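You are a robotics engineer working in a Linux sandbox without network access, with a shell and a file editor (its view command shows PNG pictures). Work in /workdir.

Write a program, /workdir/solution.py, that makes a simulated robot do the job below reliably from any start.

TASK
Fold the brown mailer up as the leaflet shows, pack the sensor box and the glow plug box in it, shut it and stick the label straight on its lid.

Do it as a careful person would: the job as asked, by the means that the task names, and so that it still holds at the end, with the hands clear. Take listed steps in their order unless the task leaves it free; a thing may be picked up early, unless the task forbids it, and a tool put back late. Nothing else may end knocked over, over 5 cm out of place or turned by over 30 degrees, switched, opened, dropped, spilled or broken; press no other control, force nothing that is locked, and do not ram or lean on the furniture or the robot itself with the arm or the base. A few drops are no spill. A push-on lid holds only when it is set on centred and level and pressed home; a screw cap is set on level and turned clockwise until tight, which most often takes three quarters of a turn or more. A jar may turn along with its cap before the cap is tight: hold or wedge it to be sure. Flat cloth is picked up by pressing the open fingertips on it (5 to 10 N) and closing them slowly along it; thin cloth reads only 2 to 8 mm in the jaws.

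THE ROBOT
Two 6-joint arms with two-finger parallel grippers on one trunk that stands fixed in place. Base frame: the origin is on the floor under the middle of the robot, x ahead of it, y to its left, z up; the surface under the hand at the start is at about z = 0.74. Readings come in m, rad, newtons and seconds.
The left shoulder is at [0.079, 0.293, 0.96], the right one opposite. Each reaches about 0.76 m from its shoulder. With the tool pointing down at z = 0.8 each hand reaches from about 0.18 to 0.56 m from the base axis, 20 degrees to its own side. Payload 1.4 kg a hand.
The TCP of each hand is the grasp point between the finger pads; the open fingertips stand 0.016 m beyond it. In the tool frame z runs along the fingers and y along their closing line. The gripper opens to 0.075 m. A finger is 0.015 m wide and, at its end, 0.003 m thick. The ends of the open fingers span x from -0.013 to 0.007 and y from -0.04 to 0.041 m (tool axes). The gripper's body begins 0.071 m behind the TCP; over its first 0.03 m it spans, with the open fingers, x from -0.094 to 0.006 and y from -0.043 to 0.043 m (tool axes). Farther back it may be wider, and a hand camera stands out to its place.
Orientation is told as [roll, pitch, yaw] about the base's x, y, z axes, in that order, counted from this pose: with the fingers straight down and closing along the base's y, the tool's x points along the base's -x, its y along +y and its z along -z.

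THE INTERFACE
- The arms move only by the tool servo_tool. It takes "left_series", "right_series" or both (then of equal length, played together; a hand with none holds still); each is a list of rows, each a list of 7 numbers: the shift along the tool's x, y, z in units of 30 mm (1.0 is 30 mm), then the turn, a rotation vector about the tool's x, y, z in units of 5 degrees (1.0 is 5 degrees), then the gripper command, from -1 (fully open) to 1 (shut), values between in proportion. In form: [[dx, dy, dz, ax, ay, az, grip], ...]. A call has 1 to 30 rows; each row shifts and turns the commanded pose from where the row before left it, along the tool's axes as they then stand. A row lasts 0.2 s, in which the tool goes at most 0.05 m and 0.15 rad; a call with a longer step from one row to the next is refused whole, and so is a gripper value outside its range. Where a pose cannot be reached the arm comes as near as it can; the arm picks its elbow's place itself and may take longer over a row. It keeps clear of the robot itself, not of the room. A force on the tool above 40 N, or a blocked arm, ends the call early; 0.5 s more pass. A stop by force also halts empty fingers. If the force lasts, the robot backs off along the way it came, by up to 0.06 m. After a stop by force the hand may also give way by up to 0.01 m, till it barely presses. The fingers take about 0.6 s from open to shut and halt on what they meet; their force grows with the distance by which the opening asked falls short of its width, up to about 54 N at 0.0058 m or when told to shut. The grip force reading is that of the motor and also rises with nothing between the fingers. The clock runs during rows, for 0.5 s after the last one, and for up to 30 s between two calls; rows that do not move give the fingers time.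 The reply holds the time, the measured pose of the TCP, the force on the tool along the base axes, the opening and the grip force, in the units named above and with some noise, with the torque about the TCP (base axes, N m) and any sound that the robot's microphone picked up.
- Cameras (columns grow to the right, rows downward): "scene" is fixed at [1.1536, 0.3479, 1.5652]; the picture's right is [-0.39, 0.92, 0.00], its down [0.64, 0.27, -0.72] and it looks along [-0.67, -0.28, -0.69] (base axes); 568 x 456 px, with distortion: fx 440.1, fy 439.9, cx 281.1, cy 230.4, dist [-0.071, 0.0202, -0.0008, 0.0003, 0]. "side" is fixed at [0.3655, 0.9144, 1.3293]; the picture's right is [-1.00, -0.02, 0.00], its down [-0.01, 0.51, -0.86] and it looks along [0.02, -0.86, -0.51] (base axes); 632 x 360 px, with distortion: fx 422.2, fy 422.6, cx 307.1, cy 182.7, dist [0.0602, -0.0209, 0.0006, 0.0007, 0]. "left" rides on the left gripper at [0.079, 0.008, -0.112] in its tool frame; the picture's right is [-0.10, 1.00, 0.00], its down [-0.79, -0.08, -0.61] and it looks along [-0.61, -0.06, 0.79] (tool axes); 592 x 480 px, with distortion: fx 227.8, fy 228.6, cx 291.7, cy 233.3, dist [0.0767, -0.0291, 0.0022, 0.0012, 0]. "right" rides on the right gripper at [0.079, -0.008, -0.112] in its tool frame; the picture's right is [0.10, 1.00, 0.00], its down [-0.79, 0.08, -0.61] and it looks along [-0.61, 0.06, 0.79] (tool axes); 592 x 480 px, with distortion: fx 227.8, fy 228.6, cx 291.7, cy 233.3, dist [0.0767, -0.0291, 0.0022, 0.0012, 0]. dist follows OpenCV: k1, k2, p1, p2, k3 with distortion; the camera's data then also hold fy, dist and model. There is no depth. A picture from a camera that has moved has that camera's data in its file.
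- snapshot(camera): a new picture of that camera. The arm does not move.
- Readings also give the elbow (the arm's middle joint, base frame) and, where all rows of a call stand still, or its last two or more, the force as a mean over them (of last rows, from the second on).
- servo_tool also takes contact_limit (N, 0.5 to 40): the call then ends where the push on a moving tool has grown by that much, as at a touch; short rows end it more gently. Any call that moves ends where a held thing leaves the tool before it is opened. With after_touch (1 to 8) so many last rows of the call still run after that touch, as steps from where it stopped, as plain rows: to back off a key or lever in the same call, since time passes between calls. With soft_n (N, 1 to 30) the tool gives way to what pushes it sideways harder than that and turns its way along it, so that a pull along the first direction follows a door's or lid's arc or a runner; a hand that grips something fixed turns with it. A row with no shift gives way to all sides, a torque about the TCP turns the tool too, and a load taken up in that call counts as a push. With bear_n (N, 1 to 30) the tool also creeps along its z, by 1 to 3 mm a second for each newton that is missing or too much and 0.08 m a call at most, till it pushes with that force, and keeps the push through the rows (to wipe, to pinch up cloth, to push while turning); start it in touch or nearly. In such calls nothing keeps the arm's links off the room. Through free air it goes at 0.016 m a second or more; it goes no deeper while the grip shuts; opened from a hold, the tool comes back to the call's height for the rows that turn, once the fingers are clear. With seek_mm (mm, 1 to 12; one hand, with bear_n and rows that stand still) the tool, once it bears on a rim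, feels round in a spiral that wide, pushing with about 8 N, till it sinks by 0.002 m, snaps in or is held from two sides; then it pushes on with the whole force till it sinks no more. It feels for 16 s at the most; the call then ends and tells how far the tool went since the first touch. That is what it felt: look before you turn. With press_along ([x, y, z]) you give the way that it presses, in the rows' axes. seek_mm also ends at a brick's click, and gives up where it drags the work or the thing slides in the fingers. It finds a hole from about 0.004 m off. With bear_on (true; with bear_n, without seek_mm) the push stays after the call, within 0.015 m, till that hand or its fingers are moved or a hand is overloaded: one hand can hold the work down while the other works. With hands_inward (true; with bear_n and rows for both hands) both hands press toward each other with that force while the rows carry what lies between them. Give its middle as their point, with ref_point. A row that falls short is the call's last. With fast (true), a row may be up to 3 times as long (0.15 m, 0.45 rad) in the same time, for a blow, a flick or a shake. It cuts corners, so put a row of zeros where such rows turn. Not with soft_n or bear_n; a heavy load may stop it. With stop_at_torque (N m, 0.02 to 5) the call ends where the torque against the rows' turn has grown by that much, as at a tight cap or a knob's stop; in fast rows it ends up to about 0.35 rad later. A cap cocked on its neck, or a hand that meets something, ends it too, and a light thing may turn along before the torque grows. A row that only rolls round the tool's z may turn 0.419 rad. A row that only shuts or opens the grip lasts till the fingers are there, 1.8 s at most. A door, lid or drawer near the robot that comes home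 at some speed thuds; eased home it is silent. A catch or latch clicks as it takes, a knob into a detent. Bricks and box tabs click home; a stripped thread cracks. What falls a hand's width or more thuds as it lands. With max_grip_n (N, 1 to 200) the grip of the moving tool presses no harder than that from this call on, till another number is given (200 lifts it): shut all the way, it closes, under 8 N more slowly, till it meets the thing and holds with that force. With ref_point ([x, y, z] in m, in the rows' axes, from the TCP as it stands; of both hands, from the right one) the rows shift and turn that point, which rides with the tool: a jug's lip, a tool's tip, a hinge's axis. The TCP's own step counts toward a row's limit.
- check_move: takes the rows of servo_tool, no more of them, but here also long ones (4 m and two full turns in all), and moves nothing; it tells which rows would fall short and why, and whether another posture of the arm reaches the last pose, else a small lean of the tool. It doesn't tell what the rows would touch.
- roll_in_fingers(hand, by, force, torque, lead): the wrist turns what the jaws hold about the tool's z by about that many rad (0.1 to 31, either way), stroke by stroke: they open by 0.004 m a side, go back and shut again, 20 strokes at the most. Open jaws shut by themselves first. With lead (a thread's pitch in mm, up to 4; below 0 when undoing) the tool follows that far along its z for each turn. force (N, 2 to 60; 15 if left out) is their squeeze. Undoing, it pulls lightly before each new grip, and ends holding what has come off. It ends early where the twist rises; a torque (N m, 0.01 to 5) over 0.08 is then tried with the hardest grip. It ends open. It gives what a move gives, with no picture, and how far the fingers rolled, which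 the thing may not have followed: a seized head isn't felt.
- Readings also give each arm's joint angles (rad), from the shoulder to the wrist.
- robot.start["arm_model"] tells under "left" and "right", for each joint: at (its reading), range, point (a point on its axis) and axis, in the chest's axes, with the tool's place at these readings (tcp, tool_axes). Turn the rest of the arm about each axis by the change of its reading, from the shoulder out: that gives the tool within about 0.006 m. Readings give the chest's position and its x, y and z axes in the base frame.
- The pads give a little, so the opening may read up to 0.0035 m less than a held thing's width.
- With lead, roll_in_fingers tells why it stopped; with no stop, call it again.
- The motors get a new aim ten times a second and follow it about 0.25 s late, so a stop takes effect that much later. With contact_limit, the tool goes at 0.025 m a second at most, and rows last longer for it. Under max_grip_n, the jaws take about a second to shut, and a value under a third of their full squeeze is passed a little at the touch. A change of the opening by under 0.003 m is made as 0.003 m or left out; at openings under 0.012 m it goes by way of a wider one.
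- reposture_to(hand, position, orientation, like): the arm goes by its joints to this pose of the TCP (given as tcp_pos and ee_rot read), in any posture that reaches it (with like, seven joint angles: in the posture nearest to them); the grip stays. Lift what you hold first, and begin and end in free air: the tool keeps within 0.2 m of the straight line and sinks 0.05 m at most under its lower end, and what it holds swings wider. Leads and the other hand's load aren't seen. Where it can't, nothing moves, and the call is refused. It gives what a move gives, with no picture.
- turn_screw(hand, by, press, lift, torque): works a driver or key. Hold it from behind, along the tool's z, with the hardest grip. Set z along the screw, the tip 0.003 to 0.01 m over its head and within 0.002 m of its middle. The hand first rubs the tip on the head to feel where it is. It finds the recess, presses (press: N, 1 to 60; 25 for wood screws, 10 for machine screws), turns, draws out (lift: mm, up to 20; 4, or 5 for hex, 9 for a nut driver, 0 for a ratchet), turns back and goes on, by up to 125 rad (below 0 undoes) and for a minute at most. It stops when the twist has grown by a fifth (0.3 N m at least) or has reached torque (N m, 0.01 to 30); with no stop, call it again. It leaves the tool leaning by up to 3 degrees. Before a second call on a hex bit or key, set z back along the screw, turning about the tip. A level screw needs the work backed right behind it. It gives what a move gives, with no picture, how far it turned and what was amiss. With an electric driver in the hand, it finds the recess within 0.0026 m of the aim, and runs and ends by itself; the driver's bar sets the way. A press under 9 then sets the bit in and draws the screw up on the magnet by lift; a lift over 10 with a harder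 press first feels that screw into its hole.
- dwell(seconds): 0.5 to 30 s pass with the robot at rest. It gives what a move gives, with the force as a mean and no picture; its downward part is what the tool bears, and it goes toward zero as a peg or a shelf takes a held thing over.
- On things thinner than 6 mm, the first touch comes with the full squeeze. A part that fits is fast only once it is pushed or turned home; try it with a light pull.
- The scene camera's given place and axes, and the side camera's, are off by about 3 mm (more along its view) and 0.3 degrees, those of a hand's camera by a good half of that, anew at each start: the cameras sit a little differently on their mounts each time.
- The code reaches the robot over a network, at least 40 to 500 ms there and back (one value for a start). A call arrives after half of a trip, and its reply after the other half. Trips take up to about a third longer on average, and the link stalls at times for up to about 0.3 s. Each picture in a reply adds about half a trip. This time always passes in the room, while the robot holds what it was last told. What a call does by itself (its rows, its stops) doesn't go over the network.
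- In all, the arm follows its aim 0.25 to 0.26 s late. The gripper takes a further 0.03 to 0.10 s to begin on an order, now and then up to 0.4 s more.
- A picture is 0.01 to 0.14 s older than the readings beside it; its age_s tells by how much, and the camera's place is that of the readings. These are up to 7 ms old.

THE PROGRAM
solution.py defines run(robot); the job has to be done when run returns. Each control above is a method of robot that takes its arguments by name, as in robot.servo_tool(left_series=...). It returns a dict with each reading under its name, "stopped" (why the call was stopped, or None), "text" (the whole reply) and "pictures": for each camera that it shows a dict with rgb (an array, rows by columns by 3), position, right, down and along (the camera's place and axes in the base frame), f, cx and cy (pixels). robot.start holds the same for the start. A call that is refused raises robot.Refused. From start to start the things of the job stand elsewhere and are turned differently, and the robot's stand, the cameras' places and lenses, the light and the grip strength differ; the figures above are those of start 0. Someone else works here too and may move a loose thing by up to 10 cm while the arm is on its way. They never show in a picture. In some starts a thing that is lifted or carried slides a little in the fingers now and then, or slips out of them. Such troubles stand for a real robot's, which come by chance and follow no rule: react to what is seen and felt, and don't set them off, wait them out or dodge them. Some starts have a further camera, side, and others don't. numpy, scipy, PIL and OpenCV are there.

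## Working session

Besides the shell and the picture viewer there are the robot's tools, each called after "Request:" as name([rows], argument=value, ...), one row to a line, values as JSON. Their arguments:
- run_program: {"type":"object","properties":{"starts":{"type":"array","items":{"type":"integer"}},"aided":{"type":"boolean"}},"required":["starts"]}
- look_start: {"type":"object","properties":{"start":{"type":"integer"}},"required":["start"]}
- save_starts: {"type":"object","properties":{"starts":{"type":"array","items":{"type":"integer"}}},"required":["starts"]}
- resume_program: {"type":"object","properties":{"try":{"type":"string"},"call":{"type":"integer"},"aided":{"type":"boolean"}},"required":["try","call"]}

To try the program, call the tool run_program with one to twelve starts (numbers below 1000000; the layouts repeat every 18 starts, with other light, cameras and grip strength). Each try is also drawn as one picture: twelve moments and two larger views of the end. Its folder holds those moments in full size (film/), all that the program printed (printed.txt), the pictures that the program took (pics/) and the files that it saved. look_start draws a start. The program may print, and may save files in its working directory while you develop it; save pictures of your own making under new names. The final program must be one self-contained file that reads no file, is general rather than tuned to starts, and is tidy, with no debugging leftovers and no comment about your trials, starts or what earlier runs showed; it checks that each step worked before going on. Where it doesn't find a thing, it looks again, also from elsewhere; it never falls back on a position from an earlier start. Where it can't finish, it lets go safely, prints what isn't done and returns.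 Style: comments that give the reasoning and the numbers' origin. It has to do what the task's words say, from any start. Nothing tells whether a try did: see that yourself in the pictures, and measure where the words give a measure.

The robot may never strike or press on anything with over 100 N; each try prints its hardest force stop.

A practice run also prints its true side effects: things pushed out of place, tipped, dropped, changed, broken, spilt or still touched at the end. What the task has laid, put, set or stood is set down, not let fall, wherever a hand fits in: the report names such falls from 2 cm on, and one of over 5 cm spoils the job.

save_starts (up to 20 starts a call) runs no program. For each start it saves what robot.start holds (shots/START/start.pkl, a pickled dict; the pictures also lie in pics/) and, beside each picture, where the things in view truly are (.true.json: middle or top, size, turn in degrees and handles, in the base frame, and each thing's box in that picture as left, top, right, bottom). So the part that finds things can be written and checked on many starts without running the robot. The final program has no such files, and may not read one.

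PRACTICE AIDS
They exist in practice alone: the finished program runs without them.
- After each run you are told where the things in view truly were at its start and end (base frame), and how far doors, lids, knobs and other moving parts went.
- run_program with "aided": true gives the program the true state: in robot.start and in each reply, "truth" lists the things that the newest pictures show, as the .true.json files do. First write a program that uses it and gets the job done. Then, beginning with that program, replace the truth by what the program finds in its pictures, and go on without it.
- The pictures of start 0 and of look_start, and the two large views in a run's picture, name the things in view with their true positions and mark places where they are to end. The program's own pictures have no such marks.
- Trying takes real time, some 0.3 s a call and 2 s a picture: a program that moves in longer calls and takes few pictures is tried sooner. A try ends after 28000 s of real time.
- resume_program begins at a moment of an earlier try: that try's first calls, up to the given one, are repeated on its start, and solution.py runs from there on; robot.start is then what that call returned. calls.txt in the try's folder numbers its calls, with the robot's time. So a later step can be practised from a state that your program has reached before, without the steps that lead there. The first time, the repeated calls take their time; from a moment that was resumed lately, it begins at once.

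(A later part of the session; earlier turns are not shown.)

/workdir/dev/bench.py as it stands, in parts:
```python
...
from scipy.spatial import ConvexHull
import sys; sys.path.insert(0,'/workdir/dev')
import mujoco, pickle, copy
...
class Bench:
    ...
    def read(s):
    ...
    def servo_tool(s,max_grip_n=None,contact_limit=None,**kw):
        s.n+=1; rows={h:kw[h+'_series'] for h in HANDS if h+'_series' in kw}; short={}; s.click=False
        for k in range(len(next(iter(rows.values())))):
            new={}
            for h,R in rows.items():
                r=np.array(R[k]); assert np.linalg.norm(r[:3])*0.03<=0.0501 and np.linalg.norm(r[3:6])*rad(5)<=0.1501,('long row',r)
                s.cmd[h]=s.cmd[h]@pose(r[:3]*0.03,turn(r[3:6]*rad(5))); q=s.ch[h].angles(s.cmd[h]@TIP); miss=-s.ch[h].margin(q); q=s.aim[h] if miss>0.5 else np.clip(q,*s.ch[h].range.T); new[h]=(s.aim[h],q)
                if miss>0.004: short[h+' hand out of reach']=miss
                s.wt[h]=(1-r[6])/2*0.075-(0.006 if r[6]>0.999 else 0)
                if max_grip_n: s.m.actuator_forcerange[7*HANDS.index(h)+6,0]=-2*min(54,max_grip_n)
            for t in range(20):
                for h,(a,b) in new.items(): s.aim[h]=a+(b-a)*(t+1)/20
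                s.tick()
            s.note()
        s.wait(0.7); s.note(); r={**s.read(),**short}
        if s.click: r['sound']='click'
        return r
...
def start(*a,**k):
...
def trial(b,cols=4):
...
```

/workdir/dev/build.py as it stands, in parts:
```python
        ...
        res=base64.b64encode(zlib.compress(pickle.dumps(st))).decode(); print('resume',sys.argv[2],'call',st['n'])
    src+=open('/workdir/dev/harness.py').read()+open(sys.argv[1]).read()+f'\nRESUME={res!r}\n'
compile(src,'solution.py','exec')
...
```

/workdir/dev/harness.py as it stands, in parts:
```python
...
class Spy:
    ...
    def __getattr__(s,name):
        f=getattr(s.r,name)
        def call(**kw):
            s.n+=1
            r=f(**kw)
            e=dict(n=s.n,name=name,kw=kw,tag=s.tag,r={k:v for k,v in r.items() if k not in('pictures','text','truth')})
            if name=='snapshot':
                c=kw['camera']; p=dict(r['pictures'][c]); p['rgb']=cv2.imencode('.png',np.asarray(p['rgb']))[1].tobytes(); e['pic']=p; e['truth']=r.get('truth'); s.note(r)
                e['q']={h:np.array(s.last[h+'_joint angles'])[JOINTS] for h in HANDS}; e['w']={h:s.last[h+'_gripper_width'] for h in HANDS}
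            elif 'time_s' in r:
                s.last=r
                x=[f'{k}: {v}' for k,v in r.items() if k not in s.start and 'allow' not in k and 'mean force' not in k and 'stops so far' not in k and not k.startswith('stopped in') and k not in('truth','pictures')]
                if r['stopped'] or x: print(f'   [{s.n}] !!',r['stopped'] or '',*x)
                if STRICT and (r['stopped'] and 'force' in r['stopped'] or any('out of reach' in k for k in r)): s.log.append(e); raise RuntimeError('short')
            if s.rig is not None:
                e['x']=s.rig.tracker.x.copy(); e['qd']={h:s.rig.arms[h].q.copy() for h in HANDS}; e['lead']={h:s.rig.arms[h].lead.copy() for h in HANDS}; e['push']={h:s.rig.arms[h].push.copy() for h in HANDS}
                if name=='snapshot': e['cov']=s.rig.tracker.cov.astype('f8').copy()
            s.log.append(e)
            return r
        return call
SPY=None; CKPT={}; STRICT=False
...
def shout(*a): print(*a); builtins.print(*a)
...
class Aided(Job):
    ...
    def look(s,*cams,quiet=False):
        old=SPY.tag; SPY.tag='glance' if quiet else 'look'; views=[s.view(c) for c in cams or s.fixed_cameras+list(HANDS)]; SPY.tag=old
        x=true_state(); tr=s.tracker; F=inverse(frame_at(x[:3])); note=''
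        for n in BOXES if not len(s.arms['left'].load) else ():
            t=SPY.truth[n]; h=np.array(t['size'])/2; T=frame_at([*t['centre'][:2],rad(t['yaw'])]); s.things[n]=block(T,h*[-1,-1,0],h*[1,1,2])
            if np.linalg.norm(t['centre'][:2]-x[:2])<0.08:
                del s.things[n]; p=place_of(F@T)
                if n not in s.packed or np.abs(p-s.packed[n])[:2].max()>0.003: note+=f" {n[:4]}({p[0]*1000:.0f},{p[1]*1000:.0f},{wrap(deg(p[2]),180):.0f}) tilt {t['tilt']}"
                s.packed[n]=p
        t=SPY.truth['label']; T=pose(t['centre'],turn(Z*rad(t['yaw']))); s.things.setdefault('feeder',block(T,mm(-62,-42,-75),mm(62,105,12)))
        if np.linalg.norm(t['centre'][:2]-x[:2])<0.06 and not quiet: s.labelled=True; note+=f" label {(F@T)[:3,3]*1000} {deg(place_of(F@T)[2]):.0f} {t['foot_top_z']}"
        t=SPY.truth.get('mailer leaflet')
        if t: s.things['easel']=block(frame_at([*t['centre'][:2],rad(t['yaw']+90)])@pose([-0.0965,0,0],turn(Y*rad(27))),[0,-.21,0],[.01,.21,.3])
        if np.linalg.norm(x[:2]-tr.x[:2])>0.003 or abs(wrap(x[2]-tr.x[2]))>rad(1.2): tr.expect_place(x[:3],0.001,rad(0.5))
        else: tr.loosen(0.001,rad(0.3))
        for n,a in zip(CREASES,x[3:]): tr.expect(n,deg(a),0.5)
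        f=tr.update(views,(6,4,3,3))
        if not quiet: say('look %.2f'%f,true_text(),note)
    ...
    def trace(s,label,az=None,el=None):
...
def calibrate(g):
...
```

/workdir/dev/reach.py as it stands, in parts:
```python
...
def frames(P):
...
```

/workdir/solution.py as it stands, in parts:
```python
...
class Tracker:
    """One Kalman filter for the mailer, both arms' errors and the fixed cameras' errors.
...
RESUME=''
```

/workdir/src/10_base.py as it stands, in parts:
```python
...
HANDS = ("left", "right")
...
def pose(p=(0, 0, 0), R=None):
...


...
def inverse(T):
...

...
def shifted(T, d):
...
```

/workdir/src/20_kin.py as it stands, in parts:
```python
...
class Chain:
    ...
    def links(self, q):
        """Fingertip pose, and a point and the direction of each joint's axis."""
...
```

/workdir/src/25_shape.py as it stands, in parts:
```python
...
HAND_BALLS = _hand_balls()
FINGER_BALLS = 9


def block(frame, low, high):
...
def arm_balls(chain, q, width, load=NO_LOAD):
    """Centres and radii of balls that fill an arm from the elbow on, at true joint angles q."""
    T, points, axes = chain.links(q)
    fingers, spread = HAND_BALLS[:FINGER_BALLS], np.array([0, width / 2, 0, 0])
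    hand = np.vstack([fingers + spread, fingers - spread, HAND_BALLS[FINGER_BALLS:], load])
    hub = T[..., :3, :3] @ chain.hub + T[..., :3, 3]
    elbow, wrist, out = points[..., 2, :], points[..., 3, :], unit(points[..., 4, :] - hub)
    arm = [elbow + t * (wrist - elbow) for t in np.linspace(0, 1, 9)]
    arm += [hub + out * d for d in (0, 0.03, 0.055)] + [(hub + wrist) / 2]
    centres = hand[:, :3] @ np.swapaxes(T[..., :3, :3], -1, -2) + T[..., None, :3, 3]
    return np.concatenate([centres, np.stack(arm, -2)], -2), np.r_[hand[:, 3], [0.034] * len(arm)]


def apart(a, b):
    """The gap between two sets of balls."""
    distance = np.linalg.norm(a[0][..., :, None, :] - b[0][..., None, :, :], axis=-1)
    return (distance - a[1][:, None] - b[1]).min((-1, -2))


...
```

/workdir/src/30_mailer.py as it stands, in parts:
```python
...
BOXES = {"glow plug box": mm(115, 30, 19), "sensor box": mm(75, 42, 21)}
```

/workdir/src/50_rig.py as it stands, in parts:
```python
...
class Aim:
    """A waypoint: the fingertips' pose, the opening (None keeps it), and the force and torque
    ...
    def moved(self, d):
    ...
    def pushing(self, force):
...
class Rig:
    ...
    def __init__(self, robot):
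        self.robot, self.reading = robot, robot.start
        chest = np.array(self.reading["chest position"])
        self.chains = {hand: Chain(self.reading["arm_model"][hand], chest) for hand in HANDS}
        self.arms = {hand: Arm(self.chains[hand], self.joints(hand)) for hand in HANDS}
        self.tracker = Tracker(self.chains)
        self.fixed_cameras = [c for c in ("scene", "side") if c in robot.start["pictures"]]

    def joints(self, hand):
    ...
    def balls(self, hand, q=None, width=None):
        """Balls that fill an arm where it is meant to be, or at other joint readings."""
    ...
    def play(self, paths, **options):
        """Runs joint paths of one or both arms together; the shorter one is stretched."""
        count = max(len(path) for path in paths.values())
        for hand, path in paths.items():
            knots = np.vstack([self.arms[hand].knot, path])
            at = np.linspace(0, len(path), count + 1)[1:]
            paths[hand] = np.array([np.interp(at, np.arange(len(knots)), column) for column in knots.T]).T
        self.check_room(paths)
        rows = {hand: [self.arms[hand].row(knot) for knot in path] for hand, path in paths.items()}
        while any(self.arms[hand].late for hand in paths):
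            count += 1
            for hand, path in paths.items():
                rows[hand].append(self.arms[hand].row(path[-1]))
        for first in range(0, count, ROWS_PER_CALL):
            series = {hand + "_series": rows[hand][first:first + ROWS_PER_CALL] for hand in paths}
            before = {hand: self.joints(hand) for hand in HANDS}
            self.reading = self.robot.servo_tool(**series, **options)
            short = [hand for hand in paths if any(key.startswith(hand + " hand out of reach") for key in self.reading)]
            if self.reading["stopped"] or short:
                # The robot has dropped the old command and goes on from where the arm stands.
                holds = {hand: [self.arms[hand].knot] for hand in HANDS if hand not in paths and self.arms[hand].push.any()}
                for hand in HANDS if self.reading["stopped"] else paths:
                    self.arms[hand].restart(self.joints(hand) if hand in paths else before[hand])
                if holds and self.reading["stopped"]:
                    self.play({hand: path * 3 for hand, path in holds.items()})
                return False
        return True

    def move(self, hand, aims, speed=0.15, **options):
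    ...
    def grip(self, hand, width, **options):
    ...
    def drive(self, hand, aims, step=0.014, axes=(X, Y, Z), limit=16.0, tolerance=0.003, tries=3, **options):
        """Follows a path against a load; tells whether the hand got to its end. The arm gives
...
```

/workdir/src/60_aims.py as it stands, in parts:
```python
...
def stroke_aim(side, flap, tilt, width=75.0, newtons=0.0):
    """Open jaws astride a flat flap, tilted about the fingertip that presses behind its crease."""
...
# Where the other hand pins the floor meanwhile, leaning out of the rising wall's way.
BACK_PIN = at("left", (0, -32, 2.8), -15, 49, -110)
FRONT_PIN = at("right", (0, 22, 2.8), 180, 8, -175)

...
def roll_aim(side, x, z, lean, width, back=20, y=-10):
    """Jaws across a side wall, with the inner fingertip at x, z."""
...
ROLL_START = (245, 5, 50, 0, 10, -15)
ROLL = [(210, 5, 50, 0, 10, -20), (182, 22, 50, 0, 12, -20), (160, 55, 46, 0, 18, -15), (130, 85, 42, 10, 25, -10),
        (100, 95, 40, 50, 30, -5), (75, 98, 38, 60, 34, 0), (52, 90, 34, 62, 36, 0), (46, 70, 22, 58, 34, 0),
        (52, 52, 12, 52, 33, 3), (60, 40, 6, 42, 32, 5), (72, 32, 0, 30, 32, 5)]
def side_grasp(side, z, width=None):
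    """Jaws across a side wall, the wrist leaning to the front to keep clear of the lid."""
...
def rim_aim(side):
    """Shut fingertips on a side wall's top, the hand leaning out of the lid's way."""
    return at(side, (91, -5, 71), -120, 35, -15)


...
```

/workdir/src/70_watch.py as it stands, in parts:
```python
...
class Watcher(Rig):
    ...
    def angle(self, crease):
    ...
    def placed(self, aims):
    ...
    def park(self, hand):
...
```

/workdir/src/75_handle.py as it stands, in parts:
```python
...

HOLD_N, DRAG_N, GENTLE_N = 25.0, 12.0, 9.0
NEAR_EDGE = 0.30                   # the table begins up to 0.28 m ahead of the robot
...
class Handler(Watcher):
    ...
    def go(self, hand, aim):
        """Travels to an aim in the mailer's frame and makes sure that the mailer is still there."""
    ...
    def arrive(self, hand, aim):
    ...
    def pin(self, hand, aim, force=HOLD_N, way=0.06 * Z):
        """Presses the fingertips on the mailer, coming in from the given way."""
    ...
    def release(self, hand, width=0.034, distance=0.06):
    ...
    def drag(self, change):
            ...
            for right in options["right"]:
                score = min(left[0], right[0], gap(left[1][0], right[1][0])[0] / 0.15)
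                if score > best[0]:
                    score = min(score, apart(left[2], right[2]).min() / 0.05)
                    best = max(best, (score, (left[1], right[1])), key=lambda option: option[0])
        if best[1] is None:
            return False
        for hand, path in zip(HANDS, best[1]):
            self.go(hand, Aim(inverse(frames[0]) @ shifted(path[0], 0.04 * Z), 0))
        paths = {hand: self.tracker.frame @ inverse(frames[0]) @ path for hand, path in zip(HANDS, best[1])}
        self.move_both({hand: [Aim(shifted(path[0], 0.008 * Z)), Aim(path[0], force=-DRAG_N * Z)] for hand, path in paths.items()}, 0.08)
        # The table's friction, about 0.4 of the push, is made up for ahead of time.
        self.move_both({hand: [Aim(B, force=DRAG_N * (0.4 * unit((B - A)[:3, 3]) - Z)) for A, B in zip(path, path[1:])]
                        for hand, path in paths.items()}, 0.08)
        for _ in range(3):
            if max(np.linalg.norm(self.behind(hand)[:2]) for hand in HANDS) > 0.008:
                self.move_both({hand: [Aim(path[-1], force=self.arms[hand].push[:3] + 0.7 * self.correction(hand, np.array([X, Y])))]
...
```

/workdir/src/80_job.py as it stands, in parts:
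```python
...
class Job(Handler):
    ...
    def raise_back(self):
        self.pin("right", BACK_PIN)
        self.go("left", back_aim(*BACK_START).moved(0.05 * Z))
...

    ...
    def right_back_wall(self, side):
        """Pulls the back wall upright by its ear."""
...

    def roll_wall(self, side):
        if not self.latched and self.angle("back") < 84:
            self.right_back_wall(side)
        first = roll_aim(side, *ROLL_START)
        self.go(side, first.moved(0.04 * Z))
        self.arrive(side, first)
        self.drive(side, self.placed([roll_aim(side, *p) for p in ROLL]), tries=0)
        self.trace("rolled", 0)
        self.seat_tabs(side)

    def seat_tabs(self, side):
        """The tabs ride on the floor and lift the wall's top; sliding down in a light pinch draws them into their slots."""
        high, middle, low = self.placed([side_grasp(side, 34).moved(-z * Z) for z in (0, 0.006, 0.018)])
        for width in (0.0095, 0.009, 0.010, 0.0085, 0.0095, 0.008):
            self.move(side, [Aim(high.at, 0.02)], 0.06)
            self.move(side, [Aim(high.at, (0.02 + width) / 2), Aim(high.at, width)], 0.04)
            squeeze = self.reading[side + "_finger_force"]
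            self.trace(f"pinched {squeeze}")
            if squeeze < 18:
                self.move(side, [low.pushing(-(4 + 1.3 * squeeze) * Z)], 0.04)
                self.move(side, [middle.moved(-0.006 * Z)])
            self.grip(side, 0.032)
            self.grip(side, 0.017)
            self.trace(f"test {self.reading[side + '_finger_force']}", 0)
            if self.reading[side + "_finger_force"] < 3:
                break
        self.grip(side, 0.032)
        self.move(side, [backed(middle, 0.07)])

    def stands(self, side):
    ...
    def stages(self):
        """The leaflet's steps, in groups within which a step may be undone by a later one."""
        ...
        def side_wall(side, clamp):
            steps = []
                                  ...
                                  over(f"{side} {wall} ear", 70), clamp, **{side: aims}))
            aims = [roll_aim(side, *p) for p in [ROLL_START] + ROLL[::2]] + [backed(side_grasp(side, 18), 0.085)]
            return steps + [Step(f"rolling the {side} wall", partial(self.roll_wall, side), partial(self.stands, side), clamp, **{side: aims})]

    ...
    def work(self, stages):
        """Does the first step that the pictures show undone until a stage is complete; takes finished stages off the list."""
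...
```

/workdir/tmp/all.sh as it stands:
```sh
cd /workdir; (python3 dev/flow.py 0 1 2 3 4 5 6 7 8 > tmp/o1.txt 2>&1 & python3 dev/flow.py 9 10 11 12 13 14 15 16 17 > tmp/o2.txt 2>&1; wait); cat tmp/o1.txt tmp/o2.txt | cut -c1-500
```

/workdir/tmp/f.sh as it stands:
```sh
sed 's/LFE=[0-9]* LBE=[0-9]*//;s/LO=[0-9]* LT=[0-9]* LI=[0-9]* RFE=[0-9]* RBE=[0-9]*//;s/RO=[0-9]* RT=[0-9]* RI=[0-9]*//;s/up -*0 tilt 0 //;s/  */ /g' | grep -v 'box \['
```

```bash
cd /workdir && cat > dev/sub.py <<'E'
def sub(path,*pairs):
    s=open('/workdir/'+path).read()
    for a,b in zip(pairs[::2],pairs[1::2]):
        if '...' in a and a not in s:
            p,q=a.split('...'); assert s.count(p)==1,(s.count(p),p); i=s.index(p); j=s.index(q,i+len(p)); s=s[:i]+b+s[j:]   # up to, not including, q
        else: assert s.count(a)==1,(s.count(a),a); s=s.replace(a,b)
    open('/workdir/'+path,'w').write(s)
E
cat > tmp/e.py <<'E'
import sys; sys.path.insert(0,'/workdir/dev')
from sub import sub
sub('src/25_shape.py','''    """The gap between two sets of balls."""
    distance = np.linalg.norm(a[0][..., :, None, :] - b[0][..., None, :, :], axis=-1)
    return (distance - a[1][:, None] - b[1]).min((-1, -2))''','''    """The gap between two arms' balls; the robot's own guard wants 14 mm more round the thick links."""
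    distance = np.linalg.norm(a[0][..., :, None, :] - b[0][..., None, :, :], axis=-1)
    first, second = (radii + 0.014 * (radii == LINK_RADIUS) for _, radii in (a, b))
    return (distance - first[:, None] - second).min((-1, -2))''','[0.034] * len(arm)','[LINK_RADIUS] * len(arm)','FINGER_BALLS = 9\n','FINGER_BALLS = 9\nLINK_RADIUS = 0.034\n')
sub('src/50_rig.py','''            short = [hand''','''            self.clicks += str(self.reading.get("heard")).count("click")
            short = [hand''','''        self.tracker = Tracker(self.chains)
''','''        self.tracker = Tracker(self.chains)
        self.clicks = 0
''')
sub('src/60_aims.py','-15, 49, -110)','-15, 49, -110, 6)','180, 8, -175)','180, 8, -175, 10)','-120, 35, -15)','-120, 35, -15, 3)',
'ROLL_START = (245...\n\ndef side_grasp','''ROLL_UP = [(245, 5, 50, 0, 10, -15), (210, 5, 50, 0, 10, -20), (182, 22, 50, 0, 12, -20), (160, 55, 46, 0, 18, -15),
           (130, 82, 42, 10, 25, -10), (100, 91, 40, 36, 30, -5), (82, 89, 36, 42, 33, 0)]
ROLL_AGAIN = [(100, 104, 38, 72, 30, -5), (72, 102, 38, 66, 33, 0), (64, 92, 34, 48, 33, 0)]     # for a wall that sprang back
ROLL_DOWN = [(70, 74, 27, 38, 34, 0), (68, 58, 16, 35, 33, 2), (69, 46, 6, 31, 32, 4), (73, 37, 0, 25, 32, 5)]
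''')
sub('src/75_handle.py','25.0, 12.0, 9.0','25.0, 7.0, 9.0','Aim(inverse(frames[0]) @ shifted(path[0], 0.04 * Z), 0)','Aim(inverse(frames[0]) @ shifted(path[0], 0.04 * Z), 0.004)')
sub('src/80_job.py','        self.grip(hand, (length + 1) / 1000, max_grip_n=9)...        self.trace("stroked"','''        self.grip(hand, (length - 0.5) / 1000, max_grip_n=200)
        self.trace("closed")
        self.move(hand, self.placed([stroke_aim(hand, flap, a, length - 4, 25) for a in np.linspace(4, 40, 7)]), 0.06, max_grip_n=9)
''','self.pin("right", BACK_PIN)','self.pin("right", BACK_PIN, 16)',
'    def roll_wall(self, side):...    def stands','''    def roll_wall(self, side):
        sprung = self.angle(f"{side} outer") > 30
        if not sprung and not self.latched and self.angle("back") < 84:
            self.right_back_wall(side)
        first, *way = [roll_aim(side, *p) for p in (ROLL_AGAIN if sprung else ROLL_UP) + ROLL_DOWN]
        self.go(side, first.moved(0.04 * Z))
        self.arrive(side, first)
        self.clicks = 0
        self.drive(side, self.placed(way[:-4]), tries=0)
        for aim in way[-4:]:
            self.trace("rolling", 0)
            self.drive(side, self.placed([aim]), tries=0)
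        self.trace("rolled", 0)
        self.seat_tabs(side)
        self.release(side, 0.032, 0.075)

    def seat_tabs(self, side):
        """The finger keeps sliding down while it brings the panel upright, which draws the tabs into their slots."""
        for x, z, width in ((79, 27, 18), (84, 18, 13)):
            self.drive(side, self.placed([roll_aim(side, x, z, 0, width, 32, 8)]), limit=6, tries=0)
            self.trace("wiped", 0)
        for squeeze in (6, 12):
            if self.clicks < 2:
                self.grip(side, 0, max_grip_n=squeeze)
                self.trace(f"pinched {self.reading[side + '_finger_force']}", 0)
                self.move(side, self.placed([side_grasp(side, 14).pushing(-2 * squeeze * Z)]), 0.04)
                self.trace("pushed", 0)

''','for p in [ROLL_START] + ROLL[::2]]','for p in (ROLL_UP + ROLL_DOWN)[::2]]')
sub('dev/harness.py','''        f=getattr(s.r,name)
''','''        f=getattr(s.r,name)
        if name=='Refused': return f
''','''        for n in BOXES if not len''','''        for n in BOXES if not len''')
E
python3 tmp/e.py && cat > dev/x11.py <<'E'
def experiment(g):
    if not RESUME: calibrate(g)
    g.look(); stages=g.stages(); seat=g.seat_tabs; skip=['right']
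    g.seat_tabs=lambda side: skip.remove(side) if side in skip else seat(side)
    while RESUME and all(s.done() for s in stages[0]): del stages[0]
    g.work(stages)
    for h in HANDS: g.park(h)
    g.look(); shout('finished',SPY.n,SPY.last['time_s'])
E
sed -i "s/r\['sound'\]='click'/r['heard']='click, click'/" dev/bench.py
cat > tmp/b4.py <<'E'
import sys; sys.path.insert(0,'/workdir/dev')
from reach import *
b,g=start((0.49,0,-70),{'front':87,'back':82,'front ear':86,'back ear':86,'inner':18,'tuck':19}); g.film=[]
seat=g.seat_tabs; skip=['right']; g.seat_tabs=lambda side: skip.remove(side) if side in skip else seat(side)
with trial(b,5): g.work(g.stages()[5:7])
E
python3 tmp/b4.py | sed 's/[LR][FB]E=[0-9]* //g;s/up -*0 tilt 0 //;s/tuck=[0-9]* //' | cut -c1-170; sh tmp/all.sh | tail -20 | cut -c1-150
```

```text
== rolling the left wall t=0 (490,-0,-70) front=87 back=82 LI=18 RI=18 |  
righted   t=21 (487,-2,-70) up 0 tilt 1 front=90 back=93 LI=18 RI=18 | front/Ra:36 front/Rb:36 L_back_ear/La:36 L_back_ear/Lb:36 
rolling   t=42 (488,-2,-70) front=90 back=81 LO=84 LT=29 LI=33 RI=18 | front/Ra:36 front/Rb:36 L_inner/Lb:2 
rolling   t=44 (488,-1,-70) front=90 back=81 LO=90 LT=47 LI=39 RI=18 | front/Ra:36 front/Rb:36 L_inner/Lb:2 
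rolling   t=46 (489,-1,-70) front=90 back=81 LO=87 LT=67 LI=52 RI=18 | front/Ra:36 front/Rb:36 L_outer/La:0 L_inner/Lb:3 
rolling   t=47 (489,-1,-70) front=90 back=81 LO=87 LT=76 LI=62 RI=18 | front/Ra:36 front/Rb:36 L_outer/La:1 L_inner/Lb:3 
rolled    t=48 (489,-1,-70) front=90 back=82 LO=90 LT=82 LI=72 RI=18 | front/Ra:36 front/Rb:36 L_outer/La:2 L_inner/Lb:3 
wiped     t=49 (488,-1,-70) front=90 back=82 LO=89 LT=88 LI=82 RI=18 | front/Ra:36 front/Rb:36 L_outer/La:2 L_inner/Lb:2 
wiped     t=50 (488,-1,-70) front=90 back=83 LO=89 LT=90 LI=87 RI=18 | front/Ra:37 front/Rb:35 L_outer/La:2 L_inner/Lb:2 
pinched 6.0 t=51 (488,-1,-70) front=90 back=83 LO=90 LT=90 LI=90 RI=18 | front/Ra:37 front/Rb:35 L_outer/La:6 L_inner/Lb:6 
pushed    t=52 (489,-1,-70) front=90 back=83 LO=90 LT=90 LI=90 RI=18 | front/Ra:29 front/Rb:38 L_outer/La:4 Ltip/L_top:8 L_inner/Lb:9 | hits lefttip/left_top:8
== rolling the right wall t=55 (488,-1,-70) front=90 back=83 LO=90 LT=90 LI=90 RI=18 | front/Ra:36 front/Rb:36 | hits lefttip/left_top:11
to [487.5   0. ] -85 room 1.30 t=59 (488,-0,-70) front=88 back=84 LO=90 LT=90 LI=90 RI=18 |  
rolling   t=108 (486,-2,-85) front=87 back=84 LO=90 LT=91 LI=90 RO=90 RT=19 RI=28 | L_outer/La:53 L_inner/Lb:54 R_inner/Ra:1 
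rolling   t=110 (486,-2,-85) front=87 back=84 LO=89 LT=91 LI=90 RO=91 RT=44 RI=37 | L_outer/La:55 L_inner/Lb:54 R_inner/Ra:2 
rolling   t=112 (486,-2,-85) front=87 back=84 LO=89 LT=91 LI=90 RO=89 RT=66 RI=50 | L_outer/La:55 L_inner/Lb:54 R_inner/Ra:3 
rolling   t=113 (486,-2,-85) front=87 back=84 LO=89 LT=91 LI=90 RO=86 RT=77 RI=62 | L_outer/La:53 L_inner/Lb:55 R_outer/Rb:1 R_inner/Ra:3 
rolled    t=114 (486,-2,-85) front=87 back=84 LO=89 LT=91 LI=90 RO=90 RT=82 RI=72 | L_outer/La:53 L_inner/Lb:55 R_outer/Rb:2 R_inner/Ra:3 
== rolling the right wall t=117 (486,-2,-86) front=87 back=83 LO=90 LT=91 LI=90 RO=50 RT=44 RI=39 | L_outer/La:53 L_inner/Lb:55 
rolling   t=125 (487,-1,-84) front=87 back=84 LO=89 LT=91 LI=90 RO=85 RT=51 RI=36 | L_outer/La:53 L_inner/Lb:49 R_top/Rb:4 R_inner/Rb:1 
rolling   t=127 (487,-2,-84) front=87 back=84 LO=89 LT=91 LI=90 RO=85 RT=66 RI=36 | L_outer/La:55 L_inner/Lb:54 R_top/Rb:10 R_inner/Rb:1 
rolling   t=129 (488,-2,-83) front=87 back=84 LO=89 LT=91 LI=90 RO=91 RT=91 RI=36 | L_outer/La:51 L_inner/Lb:53 R_top/Rb:20 
rolling   t=130 (488,-2,-83) front=87 back=84 LO=89 LT=90 LI=90 RO=91 RT=97 RI=36 | L_outer/La:50 L_inner/Lb:52 R_top/Rb:22 R_inner/Rb:1 
rolled    t=131 (488,-2,-82) front=87 back=84 LO=89 LT=90 LI=90 RO=91 RT=100 RI=36 | L_outer/La:53 L_inner/Lb:54 R_top/Rb:23 R_inner/Rb:2 
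wiped     t=132 (489,-2,-81) front=87 back=85 LO=89 LT=90 LI=90 RO=91 RT=99 RI=36 | L_outer/La:54 L_inner/Lb:58 R_top/Rb:20 R_inner/Rb:1 
wiped     t=133 (486,-4,-84) front=87 back=85 LO=89 LT=90 LI=90 RO=88 RT=88 RI=68 | L_outer/La:56 L_inner/Lb:56 R_inner/Rb:7 
pinched 6.0 t=134 (485,-5,-85) front=87 back=85 LO=89 LT=91 LI=90 RO=88 RT=88 RI=69 | L_outer/La:52 L_inner/Lb:55 R_inner/Rb:5 
pushed    t=136 (484,-5,-85) front=87 back=85 lid=-3 LO=89 LT=91 LI=90 RO=88 RT=90 RI=71 | L_outer/La:53 L_inner/Lb:55 Rtip/R_top:6 R_inner/Rb:6 | hits righttip/right_top
pinched 12.0 t=136 (484,-5,-86) front=87 back=85 lid=-3 LO=89 LT=91 LI=90 RO=88 RT=90 RI=70 | L_outer/La:53 L_inner/Lb:55 Rtip/R_top:7 R_inner/Rb:6 | hits righttip/right_
pushed    t=138 (484,-5,-86) front=87 back=85 lid=-3 LO=89 LT=91 LI=90 RO=88 RT=90 RI=71 | L_outer/La:52 L_inner/Lb:55 Rtip/R_top:17 R_inner/Rb:6 | hits righttip/right_to
== rolling the right wall t=142 (485,-6,-86) front=87 back=84 LO=89 LT=91 LI=90 RO=52 RT=58 RI=44 | L_outer/La:55 L_inner/Lb:54 R_inner/Rb:1 | hits righttip/right_top:17
rolling   t=150 (485,-6,-86) front=87 back=83 LO=89 LT=91 LI=90 RO=79 RT=52 RI=38 | L_outer/La:53 L_inner/Lb:55 R_outer/Rb:1 
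rolling   t=152 (485,-6,-86) front=87 back=83 LO=89 LT=90 LI=90 RO=88 RT=52 RI=38 | L_outer/La:53 L_inner/Lb:55 R_outer/Rb:6 
rolling   t=154 (486,-6,-86) front=87 back=84 LO=89 LT=90 LI=90 RO=91 RT=52 RI=38 | L_outer/La:52 L_inner/Lb:55 R_outer/Rb:16 R_top/Rb:0 
rolling   t=156 (486,-6,-85) front=87 back=84 LO=89 LT=90 LI=90 RO=91 RT=54 RI=40 | L_outer/La:52 L_inner/Lb:56 R_outer/Rb:23 R_top/Rb:1 
rolled    t=157 (487,-6,-84) front=87 back=84 LO=89 LT=90 LI=90 RO=91 RT=60 RI=44 | L_outer/La:55 L_inner/Lb:56 R_outer/Rb:24 R_top/Rb:3 R_inner/Ra:1 
wiped     t=158 (487,-6,-84) front=87 back=84 LO=89 LT=90 LI=90 RO=91 RT=65 RI=46 | L_outer/La:52 L_inner/Lb:56 R_outer/Rb:23 R_top/Rb:9 R_inner/Ra:2 
wiped     t=159 (488,-6,-83) front=87 back=85 LO=89 LT=90 LI=90 RO=91 RT=70 RI=48 | L_outer/La:49 L_inner/Lb:53 R_outer/Rb:20 R_top/Rb:14 R_inner/Ra:4 
pinched 6.0 t=160 (489,-6,-83) front=87 back=85 LO=89 LT=90 LI=90 RO=91 RT=72 RI=48 | L_outer/La:49 L_inner/Lb:53 R_outer/Rb:21 R_top/Rb:17 R_inner/Ra:5 
pushed    t=161 (489,-6,-83) front=87 back=85 LO=89 LT=90 LI=90 RO=91 RT=74 RI=48 | L_outer/La:52 L_inner/Lb:57 R_outer/Rb:23 R_top/Rb:19 R_inner/Ra:5 
pinched 12.0 t=162 (489,-6,-83) front=87 back=85 LO=89 LT=90 LI=90 RO=91 RT=80 RI=50 | L_outer/La:50 L_inner/Lb:56 R_outer/Rb:27 R_top/Rb:25 R_inner/Ra:10 
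pushed    t=163 (489,-6,-82) front=87 back=86 LO=89 LT=90 LI=90 RO=91 RT=84 RI=48 | L_outer/La:50 L_inner/Lb:54 R_outer/Rb:33 R_top/Rb:32 R_inner/Ra:10 
== rolling the right wall t=167 (484,-8,-86) front=87 back=83 LO=89 LT=91 LI=90 RO=60 RT=62 RI=47 | L_outer/La:53 L_inner/Lb:55 R_inner/Ra:1 
rolling   t=176 (484,-8,-86) up 2 tilt 2 front=87 back=83 LO=90 LT=91 LI=90 RO=76 RT=52 RI=38 | L_outer/La:54 L_inner/Lb:54 R_outer/Rb:1 
rolling   t=177 (484,-8,-86) up 1 tilt 1 front=87 back=83 LO=89 LT=91 LI=90 RO=82 RT=55 RI=41 | L_outer/La:53 L_inner/Lb:55 R_outer/Rb:1 R_inner/Ra:0 
rolling   t=179 (484,-8,-87) front=87 back=83 LO=89 LT=90 LI=90 RO=85 RT=70 RI=53 | L_outer/La:52 L_inner/Lb:55 R_outer/Rb:1 R_inner/Ra:1 
rolling   t=181 (485,-8,-87) front=87 back=83 LO=89 LT=90 LI=90 RO=87 RT=78 RI=60 | L_outer/La:52 L_inner/Lb:55 R_outer/Rb:1 R_inner/Ra:2 
rolled    t=182 (485,-8,-87) front=87 back=83 LO=89 LT=90 LI=90 RO=89 RT=86 RI=67 | L_outer/La:53 L_inner/Lb:55 R_outer/Rb:2 R_inner/Ra:2 
wiped     t=183 (485,-8,-87) front=87 back=84 LO=89 LT=90 LI=90 RO=89 RT=93 RI=75 | L_outer/La:52 L_inner/Lb:55 R_outer/Rb:2 R_inner/Ra:2 
wiped     t=183 (485,-8,-87) front=87 back=84 LO=89 LT=90 LI=90 RO=89 RT=94 RI=81 | L_outer/La:52 L_inner/Lb:55 R_outer/Rb:2 R_inner/Ra:2 
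pinched 6.0 t=184 (485,-8,-87) front=87 back=84 LO=89 LT=90 LI=90 RO=89 RT=90 RI=90 | L_outer/La:54 L_inner/Lb:54 R_outer/Rb:6 R_inner/Ra:6 
pushed    t=186 (485,-8,-87) front=87 back=83 LO=89 LT=90 LI=90 RO=90 RT=90 RI=90 | L_outer/La:52 L_inner/Lb:55 R_outer/Rb:5 Rtip/R_top:7 R_inner/Ra:7 | hits righttip/rig
31s calls 166
0 473 calls 827s cpu 25  taken -1 30 |lffe 387 0 -30 r1.30 |lffe 387 0 -30 r1.30 |llife 475 -20 -75 r1.30 |frbe 437 20 -105 r1.30 |bt 400 120 -85 r0.9
1 460 calls 806s cpu 15  taken -1 10 |ltfe 387 20 -30 r1.30 |llife 487 40 -70 r1.30 |frbe 425 120 -100 r1.20 |flw 362 -20 -80 r1.28 (-15, 1)
2 465 calls 815s cpu 21  taken 1 10 |lffe 387 0 -30 r1.30 |llife 475 -20 -75 r1.30 |frbe 462 60 -105 r1.30 |flw 387 -60 -85 r1.30 |slo 400 -40 -65 r1.
3 463 calls 809s cpu 19  |lffe 412 60 -25 r1.30 |rfw 487 100 -65 r0.95 |frfe 500 120 -110 r1.30 |rrw 450 200 -80 r0.65 taken 1 30 |bt 362 140 -80 r0.9
4 485 calls 852s cpu 23  |lffe 375 40 -10 r1.30 |rbw 375 40 -10 r1.25 |lrife 500 20 -70 r1.30 |flbe 475 20 -70 r1.30 |frbe 425 140 -100 r1.16 |flw 362
5 451 calls 796s cpu 19  |lffe 387 0 -30 r1.30 |llife 475 -20 -75 r1.30 |frbe 425 100 -100 r1.24 |flw 362 -20 -80 r1.27 (-30, 1)
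6 482 calls 849s cpu 26  draw draw |lffe 387 40 -30 r1.30 |lffe 387 40 -30 r1.30 |rbw 387 20 -30 r1.30 |rfw 487 100 -65 r0.95 |frfe 462 160 -105 r0.75
7 531 calls 929s cpu 35  |lffe 412 60 0 r1.22 |lffe 412 60 0 r1.22 |lffe 412 60 0 r1.22 |rbw 375 60 -35 r0.77 |lrife 350 140 -45 r1.30 |llife 412 160 
8 479 calls 845s cpu 28  |lffe 375 -20 -25 r1.08 |lffe 375 -20 -25 r1.08 |llife 475 -20 -75 r1.30 |llife 475 -20 -75 r1.30 |frbe 462 60 -105 r1.30 |fl
9 469 calls 832s cpu 28  |lffe 387 20 -25 r1.30 |lffe 387 20 -25 r1.30 |lffe 387 20 -25 r1.30 |lrife 487 60 -70 r1.30 |frfe 500 100 -110 r1.30 taken -
10 479 calls 844s cpu 27  |lffe 387 0 -30 r1.30 |lffe 387 0 -30 r1.30 |llife 475 -20 -75 r1.30 |frbe 437 20 -105 r1.30 |bt 400 120 -85 r0.98 |sl 375 8
11 460 calls 810s cpu 23  |lffe 425 40 -25 r1.30 GAP-1 |lffe 425 40 -25 r1.30 GAP-4 |lffe 425 40 -25 r1.30 GAP-4 |lrife 500 20 -70 r1.30 |frbe 425 160
12 472 calls 832s cpu 22  taken -1 30 |lffe 437 60 -20 r1.30 |lffe 437 60 -20 r1.30 |lrife 487 80 -70 r1.26 |frbe 425 120 -100 r1.19 |flw 362 -20 -80 
13 464 calls 812s cpu 22  taken -1 30 |lffe 387 0 -30 r1.30 |lffe 387 0 -30 r1.30 |llife 500 20 -70 r1.30 |frbe 462 60 -105 r1.30 |flw 387 -60 -85 r1.
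14 502 calls 892s cpu 34  |lffe 400 40 -5 r1.22 |lffe 400 40 -5 r1.22 |rbw 400 40 -5 r1.08 |rfw 437 120 -50 r1.30 |llife 487 60 -70 r1.27 |frfe 500 16
15 470 calls 830s cpu 24  taken 1 20 |lffe 387 20 -35 r1.18 |lffe 387 20 -35 r1.18 |llife 487 60 -70 r1.27 |frbe 425 160 -100 r1.12 |flw 362 -20 -80 r
sticking the label on: the arm would touch the robot
16 445 calls 774s cpu 16  taken -1 20 |ltfe 387 0 -30 r1.30 |llife 475 -20 -75 r1.30 |frbe 462 80 -105 r1.29 |flw 387 -60 -85 r1.30 FAIL sticking the 
17 465 calls 818s cpu 20  |lffe 387 0 -30 r1.30 |llife 475 -20 -75 r1.30 |frbe 462 80 -105 r1.29 |flw 387 -60 -85 r1.30 |slo 400 -40 -65 r1.30 (30, -1
```

```bash
cd /workdir && cat > tmp/e.py <<'E'
import sys; sys.path.insert(0,'/workdir/dev')
from sub import sub
sub('src/60_aims.py','ROLL_AGAIN = [(100, 104, 38, 72, 30, -5), (72, 102, 38, 66, 33, 0), (64, 92, 34, 48, 33, 0)]     # for a wall that sprang back',
'ROLL_AGAIN = [(120, 97, 50, 74, 25, -5), (70, 100, 46, 72, 30, 0), (50, 94, 42, 62, 34, 0), (60, 78, 32, 44, 34, 0)]')
E
python3 tmp/e.py; python3 tmp/b4.py | sed 's/[LR][FB]E=[0-9]* //g;s/up -*0 tilt 0 //;s/tuck=[0-9]* //;s/L_[a-z]*.L[ab]:[0-9]* //g' | tail -12| cut -c1-170; python3 dev/build.py dev/x11.py
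```

```text
rolled    t=114 (486,-2,-85) front=87 back=84 LO=89 LT=91 LI=90 RO=90 RT=82 RI=72 | R_outer/Rb:2 R_inner/Ra:3 
== rolling the right wall t=117 (486,-2,-86) front=87 back=83 LO=90 LT=91 LI=90 RO=50 RT=44 RI=39 | 
rolling   t=131 (486,-2,-86) up 1 tilt 1 front=87 back=83 LO=90 LT=91 LI=90 RO=88 RT=48 RI=42 | R_outer/Rb:1 R_inner/Ra:1 
rolling   t=131 (486,-1,-86) front=87 back=83 LO=90 LT=91 LI=90 RO=84 RT=52 RI=44 | R_outer/Rb:1 R_inner/Ra:1 
rolling   t=133 (486,-1,-86) front=87 back=83 LO=90 LT=91 LI=90 RO=86 RT=66 RI=56 | R_outer/Rb:1 R_inner/Ra:2 
rolling   t=135 (486,-1,-86) front=87 back=83 LO=90 LT=90 LI=90 RO=87 RT=75 RI=65 | R_outer/Rb:1 R_inner/Ra:2 
rolled    t=136 (486,-2,-86) front=87 back=83 LO=90 LT=91 LI=90 RO=89 RT=82 RI=71 | R_outer/Rb:2 R_inner/Ra:3 
wiped     t=137 (486,-2,-86) front=87 back=83 LO=90 LT=91 LI=90 RO=89 RT=88 RI=80 | R_outer/Rb:2 R_inner/Ra:2 
wiped     t=137 (486,-2,-86) front=87 back=84 LO=90 LT=91 LI=90 RO=89 RT=91 RI=85 | R_outer/Rb:2 R_inner/Ra:2 
pinched 6.0 t=138 (486,-2,-86) front=87 back=84 LO=90 LT=91 LI=90 RO=89 RT=90 RI=90 | R_outer/Rb:6 R_inner/Ra:6 
pushed    t=140 (487,-2,-86) front=87 back=84 LO=89 LT=90 LI=90 RO=90 RT=90 RI=90 | R_outer/Rb:7 Rtip/R_top:7 R_inner/Ra:5 | hits righttip/right_top:7
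22s calls 125
```

Request:
run_program(starts=[7,13], aided=true)

```text
start 7: the program ran to its end; ended at 638 s after 678 calls; force stops 1, the hardest at 40 N; side effects: none; picture: runs/052_start7/film.png
truly, at the start (base frame, m): brown mailer middle [0.376, 0.196, 0.741], turned -132.0 degrees; sensor box middle [0.447, 0.45, 0.75], turned -117.0 degrees; brown mailer inside top [0.379, 0.193, 0.743], turned -132.0 degrees; glow plug box middle [0.27, 0.425, 0.749], turned -67.0 degrees; label middle [0.455, -0.189, 0.815], turned -115.0 degrees; brown mailer right inner wall middle [0.243, 0.046, 0.741], turned to 0.0 degrees (shut 90.0, open 0.0); brown mailer right wall top middle [0.267, 0.073, 0.741], turned to 0.0 degrees (shut 90.0, open 0.0); brown mailer right outer wall middle [0.292, 0.101, 0.741], turned to -0.0 degrees (shut 90.0, open 0.0); brown mailer right back ear middle [0.365, 0.053, 0.741], turned to 0.0 degrees (shut 90.0, open 0.0); brown mailer left front ear middle [0.388, 0.338, 0.741], turned to -0.0 degrees (shut 90.0, open 0.0); brown mailer front wall middle [0.311, 0.254, 0.741], turned to 0.0 degrees (shut 90.0, open 0.0); brown mailer right front ear middle [0.236, 0.168, 0.741], turned to -0.0 degrees (shut 90.0, open 0.0); brown mailer right lid wing middle [0.434, 0.0, 0.741], turned to 0.0 degrees (shut 90.0, open 0.0); brown mailer left outer wall middle [0.461, 0.29, 0.741], turned to -0.0 degrees (shut 90.0, open 0.0); brown mailer back wall middle [0.442, 0.137, 0.741], turned to -0.0 degrees (shut 90.0, open 0.0); brown mailer left wall top middle [0.485, 0.318, 0.741], turned to 0.0 degrees (shut 90.0, open 0.0)
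truly, at the end (base frame, m): brown mailer middle [0.465, 0.085, 0.742], turned -24.0 degrees; sensor box middle [0.395, 0.495, 0.75], turned -90.0 degrees; brown mailer inside top [0.467, 0.088, 0.743], turned -24.0 degrees; glow plug box middle [0.321, 0.51, 0.749], turned -90.0 degrees; label middle [0.455, -0.189, 0.815], turned -115.0 degrees; brown mailer left outer wall middle [0.349, 0.137, 0.742], turned to -0.0 degrees (shut 90.0, open 0.0); brown mailer lid middle [0.537, 0.243, 0.741], turned to 0.0 degrees (shut 90.0, open 0.0); brown mailer left wall top middle [0.316, 0.152, 0.742], turned to 0.9 degrees (shut 90.0, open 0.0); brown mailer right lid wing middle [0.634, 0.199, 0.742], turned to 0.1 degrees (shut 90.0, open 0.0); brown mailer left front ear middle [0.326, 0.054, 0.75], turned to 0.0 degrees (shut 90.0, open 0.0); brown mailer tuck flap middle [0.57, 0.317, 0.749], turned to 15.3 degrees (shut 90.0, open 0.0); brown mailer left inner wall middle [0.283, 0.167, 0.742], turned to 0.0 degrees (shut 90.0, open 0.0); brown mailer left back ear middle [0.397, 0.21, 0.742], turned to 0.1 degrees (shut 90.0, open 0.0); brown mailer back wall middle [0.501, 0.165, 0.742], turned to -0.0 degrees (shut 90.0, open 0.0); brown mailer right back ear middle [0.604, 0.116, 0.742], turned to 0.1 degrees (shut 90.0, open 0.0); brown mailer front wall middle [0.43, 0.006, 0.751], turned to 15.9 degrees (shut 90.0, open 0.0)
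truly, parts that move: brown mailer right inner wall turns from 90 (shut) to 0 (open) degrees: 0 at the start, 0 to 0 on the way, 0 at the end; brown mailer right wall top turns from 90 (shut) to 0 (open) degrees: 0 at the start, 0 to 0 on the way, 0 at the end; brown mailer right outer wall turns from 90 (shut) to 0 (open) degrees: -0 at the start, -0 to 0.1 on the way, -0 at the end; brown mailer right back ear turns from 90 (shut) to 0 (open) degrees: 0 at the start, 0 to 0.1 on the way, 0.1 at the end; brown mailer left front ear turns from 90 (shut) to 0 (open) degrees: -0 at the start, -0 to -0 on the way, 0 at the end; brown mailer front wall turns from 90 (shut) to 0 (open) degrees: 0 at the start, 0 to 42.1 on the way, 15.9 at the end; brown mailer right front ear turns from 90 (shut) to 0 (open) degrees: -0 at the start, -0 to -0 on the way, 0 at the end; brown mailer right lid wing turns from 90 (shut) to 0 (open) degrees: 0 at the start, 0 to 0.1 on the way, 0.1 at the end
Traceback (most recent call last):
  File "solution.py", line 1945, in run
    try: experiment(g)
         ~~~~~~~~~~^^^
  File "solution.py", line 2006, in experiment
    g.work(stages)
    ~~~~~~^^^^^^^^
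  File "solution.py", line 1859, in work
    raise Failed(f"{step.what} did not succeed")
<run_path>.Failed: raising the back wall did not succeed

start 13: the program ran to its end; ended at 1286 s after 1132 calls; force stops 2, the hardest at 45 N; side effects: none; picture: runs/052_start13/film.png
truly, at the start (base frame, m): brown mailer middle [0.412, -0.023, 0.741], turned -115.0 degrees; sensor box middle [0.599, 0.341, 0.75], turned 41.0 degrees; brown mailer inside top [0.415, -0.025, 0.743], turned -115.0 degrees; glow plug box middle [0.389, 0.29, 0.749], turned -3.0 degrees; label middle [0.505, -0.372, 0.815], turned -68.0 degrees; brown mailer right front ear middle [0.285, -0.089, 0.741], turned to -0.0 degrees (shut 90.0, open 0.0); brown mailer right outer wall middle [0.357, -0.138, 0.741], turned to -0.0 degrees (shut 90.0, open 0.0); brown mailer right wall top middle [0.341, -0.171, 0.741], turned to 0.0 degrees (shut 90.0, open 0.0); brown mailer right inner wall middle [0.326, -0.204, 0.741], turned to 0.0 degrees (shut 90.0, open 0.0); brown mailer front wall middle [0.333, 0.014, 0.741], turned to 0.0 degrees (shut 90.0, open 0.0); brown mailer right back ear middle [0.441, -0.163, 0.741], turned to 0.0 degrees (shut 90.0, open 0.0); brown mailer back wall middle [0.491, -0.061, 0.741], turned to -0.0 degrees (shut 90.0, open 0.0); brown mailer right lid wing middle [0.522, -0.194, 0.741], turned to 0.0 degrees (shut 90.0, open 0.0); brown mailer left front ear middle [0.383, 0.116, 0.741], turned to -0.0 degrees (shut 90.0, open 0.0); brown mailer left outer wall middle [0.466, 0.091, 0.741], turned to -0.0 degrees (shut 90.0, open 0.0); brown mailer lid middle [0.568, -0.098, 0.741], turned to -0.0 degrees (shut 90.0, open 0.0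)
truly, at the end (base frame, m): brown mailer middle [0.433, 0.069, 0.741], turned -79.0 degrees; sensor box middle [0.456, 0.077, 0.753], turned -81.0 degrees; brown mailer inside top [0.437, 0.07, 0.743], turned -79.0 degrees; glow plug box middle [0.399, 0.082, 0.752], turned -81.0 degrees; label middle [0.505, -0.372, 0.815], turned -68.0 degrees; brown mailer right inner wall middle [0.452, -0.03, 0.807], turned to 64.4 degrees (shut 90.0, open 0.0); brown mailer right front ear middle [0.42, -0.026, 0.774], turned to 87.7 degrees (shut 90.0, open 0.0); brown mailer right wall top middle [0.458, -0.063, 0.798], turned to 52.2 degrees (shut 90.0, open 0.0); brown mailer right lid wing middle [0.477, -0.005, 0.861], turned to 93.6 degrees (shut 90.0, open 0.0); brown mailer left lid wing middle [0.467, 0.184, 0.861], turned to -1.4 degrees (shut 90.0, open 0.0); brown mailer right outer wall middle [0.454, -0.043, 0.768], turned to 51.8 degrees (shut 90.0, open 0.0); brown mailer right back ear middle [0.48, -0.015, 0.774], turned to 86.5 degrees (shut 90.0, open 0.0); brown mailer front wall middle [0.38, 0.059, 0.775], turned to 89.7 degrees (shut 90.0, open 0.0); brown mailer left wall top middle [0.416, 0.157, 0.809], turned to 80.2 degrees (shut 90.0, open 0.0); brown mailer tuck flap middle [0.464, 0.075, 0.932], turned to 51.1 degrees (shut 90.0, open 0.0); brown mailer lid middle [0.487, 0.079, 0.861], turned to -0.4 degrees (shut 90.0, open 0.0)
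truly, parts that move: brown mailer right front ear turns from 90 (shut) to 0 (open) degrees: -0 at the start, -27.9 to 147.9 on the way, 87.7 at the end; brown mailer right outer wall turns from 90 (shut) to 0 (open) degrees: -0 at the start, -0.2 to 90.4 on the way, 51.8 at the end; brown mailer right wall top turns from 90 (shut) to 0 (open) degrees: 0 at the start, -0.3 to 99 on the way, 52.2 at the end; brown mailer right inner wall turns from 90 (shut) to 0 (open) degrees: 0 at the start, 0 to 103.2 on the way, 64.4 at the end; brown mailer front wall turns from 90 (shut) to 0 (open) degrees: 0 at the start, 0 to 147 on the way, 89.7 at the end; brown mailer right back ear turns from 90 (shut) to 0 (open) degrees: 0 at the start, -9.8 to 140.5 on the way, 86.5 at the end; brown mailer back wall turns from 90 (shut) to 0 (open) degrees: -0 at the start, -0 to 144.4 on the way, 90 at the end; brown mailer right lid wing turns from 90 (shut) to 0 (open) degrees: 0 at the start, -5.7 to 159.3 on the way, 93.6 at the end
Traceback (most recent call last):
  File "solution.py", line 1945, in run
    try: experiment(g)
         ~~~~~~~~~~^^^
  File "solution.py", line 2006, in experiment
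    g.work(stages)
    ~~~~~~^^^^^^^^
  File "solution.py", line 1859, in work
    raise Failed(f"{step.what} did not succeed")
<run_path>.Failed: folding the left wing did not succeed
```

```bash
cd /workdir; cat > tmp/v.sh <<'E'
# v.sh run from to
sed -n "${2:-1},${3:-999}p" /workdir/runs/$1/full.txt | sed 's/; the commanded pose.*//;s/(the readings are from after the stop)//;s/  */ /g;s/the force on the tool passed its limit/FORCE/;s/the held thing left the tool/LEFT/' | cut -c1-${4:-170}
E
sh tmp/v.sh 052_start7 9 70
```

```text
 == lifting the front flap's edge
 to [387.5 100. ] -30 room 1.30
[86 t=99] look 0.90 (396,163,-105) 
 to [387.5 100. ] -30 room 1.30
[97 t=114] look 0.85 (402,154,-88) 
 to [387.5 100. ] -30 room 1.30
[108 t=128] look 0.93 (398,134,-78) 
 to [387.5 100. ] -30 room 1.30
[119 t=143] look 0.87 (403,138,-67) 
 to [387.5 100. ] -30 room 1.30
[131 t=160] look 0.79 (410,101,-52) 
 to [387.5 100. ] -30 room 1.30
[145 t=178] look 0.79 (410,96,-46) 
 to [387.5 100. ] -30 room 1.30
[156 t=191] look 0.79 (403,106,-36) 
[164 t=205] closed l off[-0.5 -1.6 1.3] F[ 0. 0. -22.] w67.2/4.0
 [165] !! stopped in row 7 (left hand): FORCE at 40 N 
[166 t=207] stroked w62.6/4.0 | (404,108,-36) 
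[172 t=210] look 0.80 (407,110,-36) 
 == lifting the front flap's edge
[180 t=220] closed l off[3.8 -1.8 0.8] F[ 0. 0. -22.] w67.4/4.0
[182 t=223] stroked w63.4/4.0 | front=42
[188 t=226] look 0.71 front=16 
 == lifting the tuck flap's edge
[195 t=235] closed l off[0.5 2.4 -0.7] F[ 0. 0. -22.] w62.6/4.0
 [196] !! stopped in row 14 (left hand): LEFT
[197 t=240] stroked w56.7/4.0 | (401,107,-36) tuck=15
[203 t=243] look 0.78 (396,97,-35) 
 == raising the back wall
 to [475. 80.] -20 room 1.02
[216 t=259] look 0.83 (456,85,-27) 
 to [475. 80.] -20 room 1.02
[229 t=271] look 0.83 (464,85,-25) 
 to [475. 80.] -20 room 1.02
[241 t=281] look 0.84 
 to [475. 80.] -20 room 1.02
[254 t=292] look 0.82 
 to [475. 80.] -20 room 1.02
[266 t=303] look 0.82 
 to [475. 80.] -20 room 1.02
[279 t=313] look 0.82 
 to [475. 80.] -20 room 1.02
[291 t=324] look 0.82 
 to [475. 80.] -20 room 1.02
[304 t=335] look 0.82 
 to [475. 80.] -20 room 1.02
[316 t=344] look 0.82 
raising the back wall: the mailer does not stay where it is needed
[320 t=344] look 0.82 
 == raising the back wall
 to [475. 80.] -20 room 1.02
[333 t=356] look 0.81 
 to [475. 80.] -20 room 1.02
[346 t=367] look 0.81 
 to [475. 80.] -20 room 1.02
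[359 t=378] look 0.81 
 to [475. 80.] -20 room 1.02
[372 t=389] look 0.82 
 to [475. 80.] -20 room 1.02
[384 t=399] look 0.82 
 to [475. 80.] -20 room 1.02
[396 t=409] look 0.82 
```

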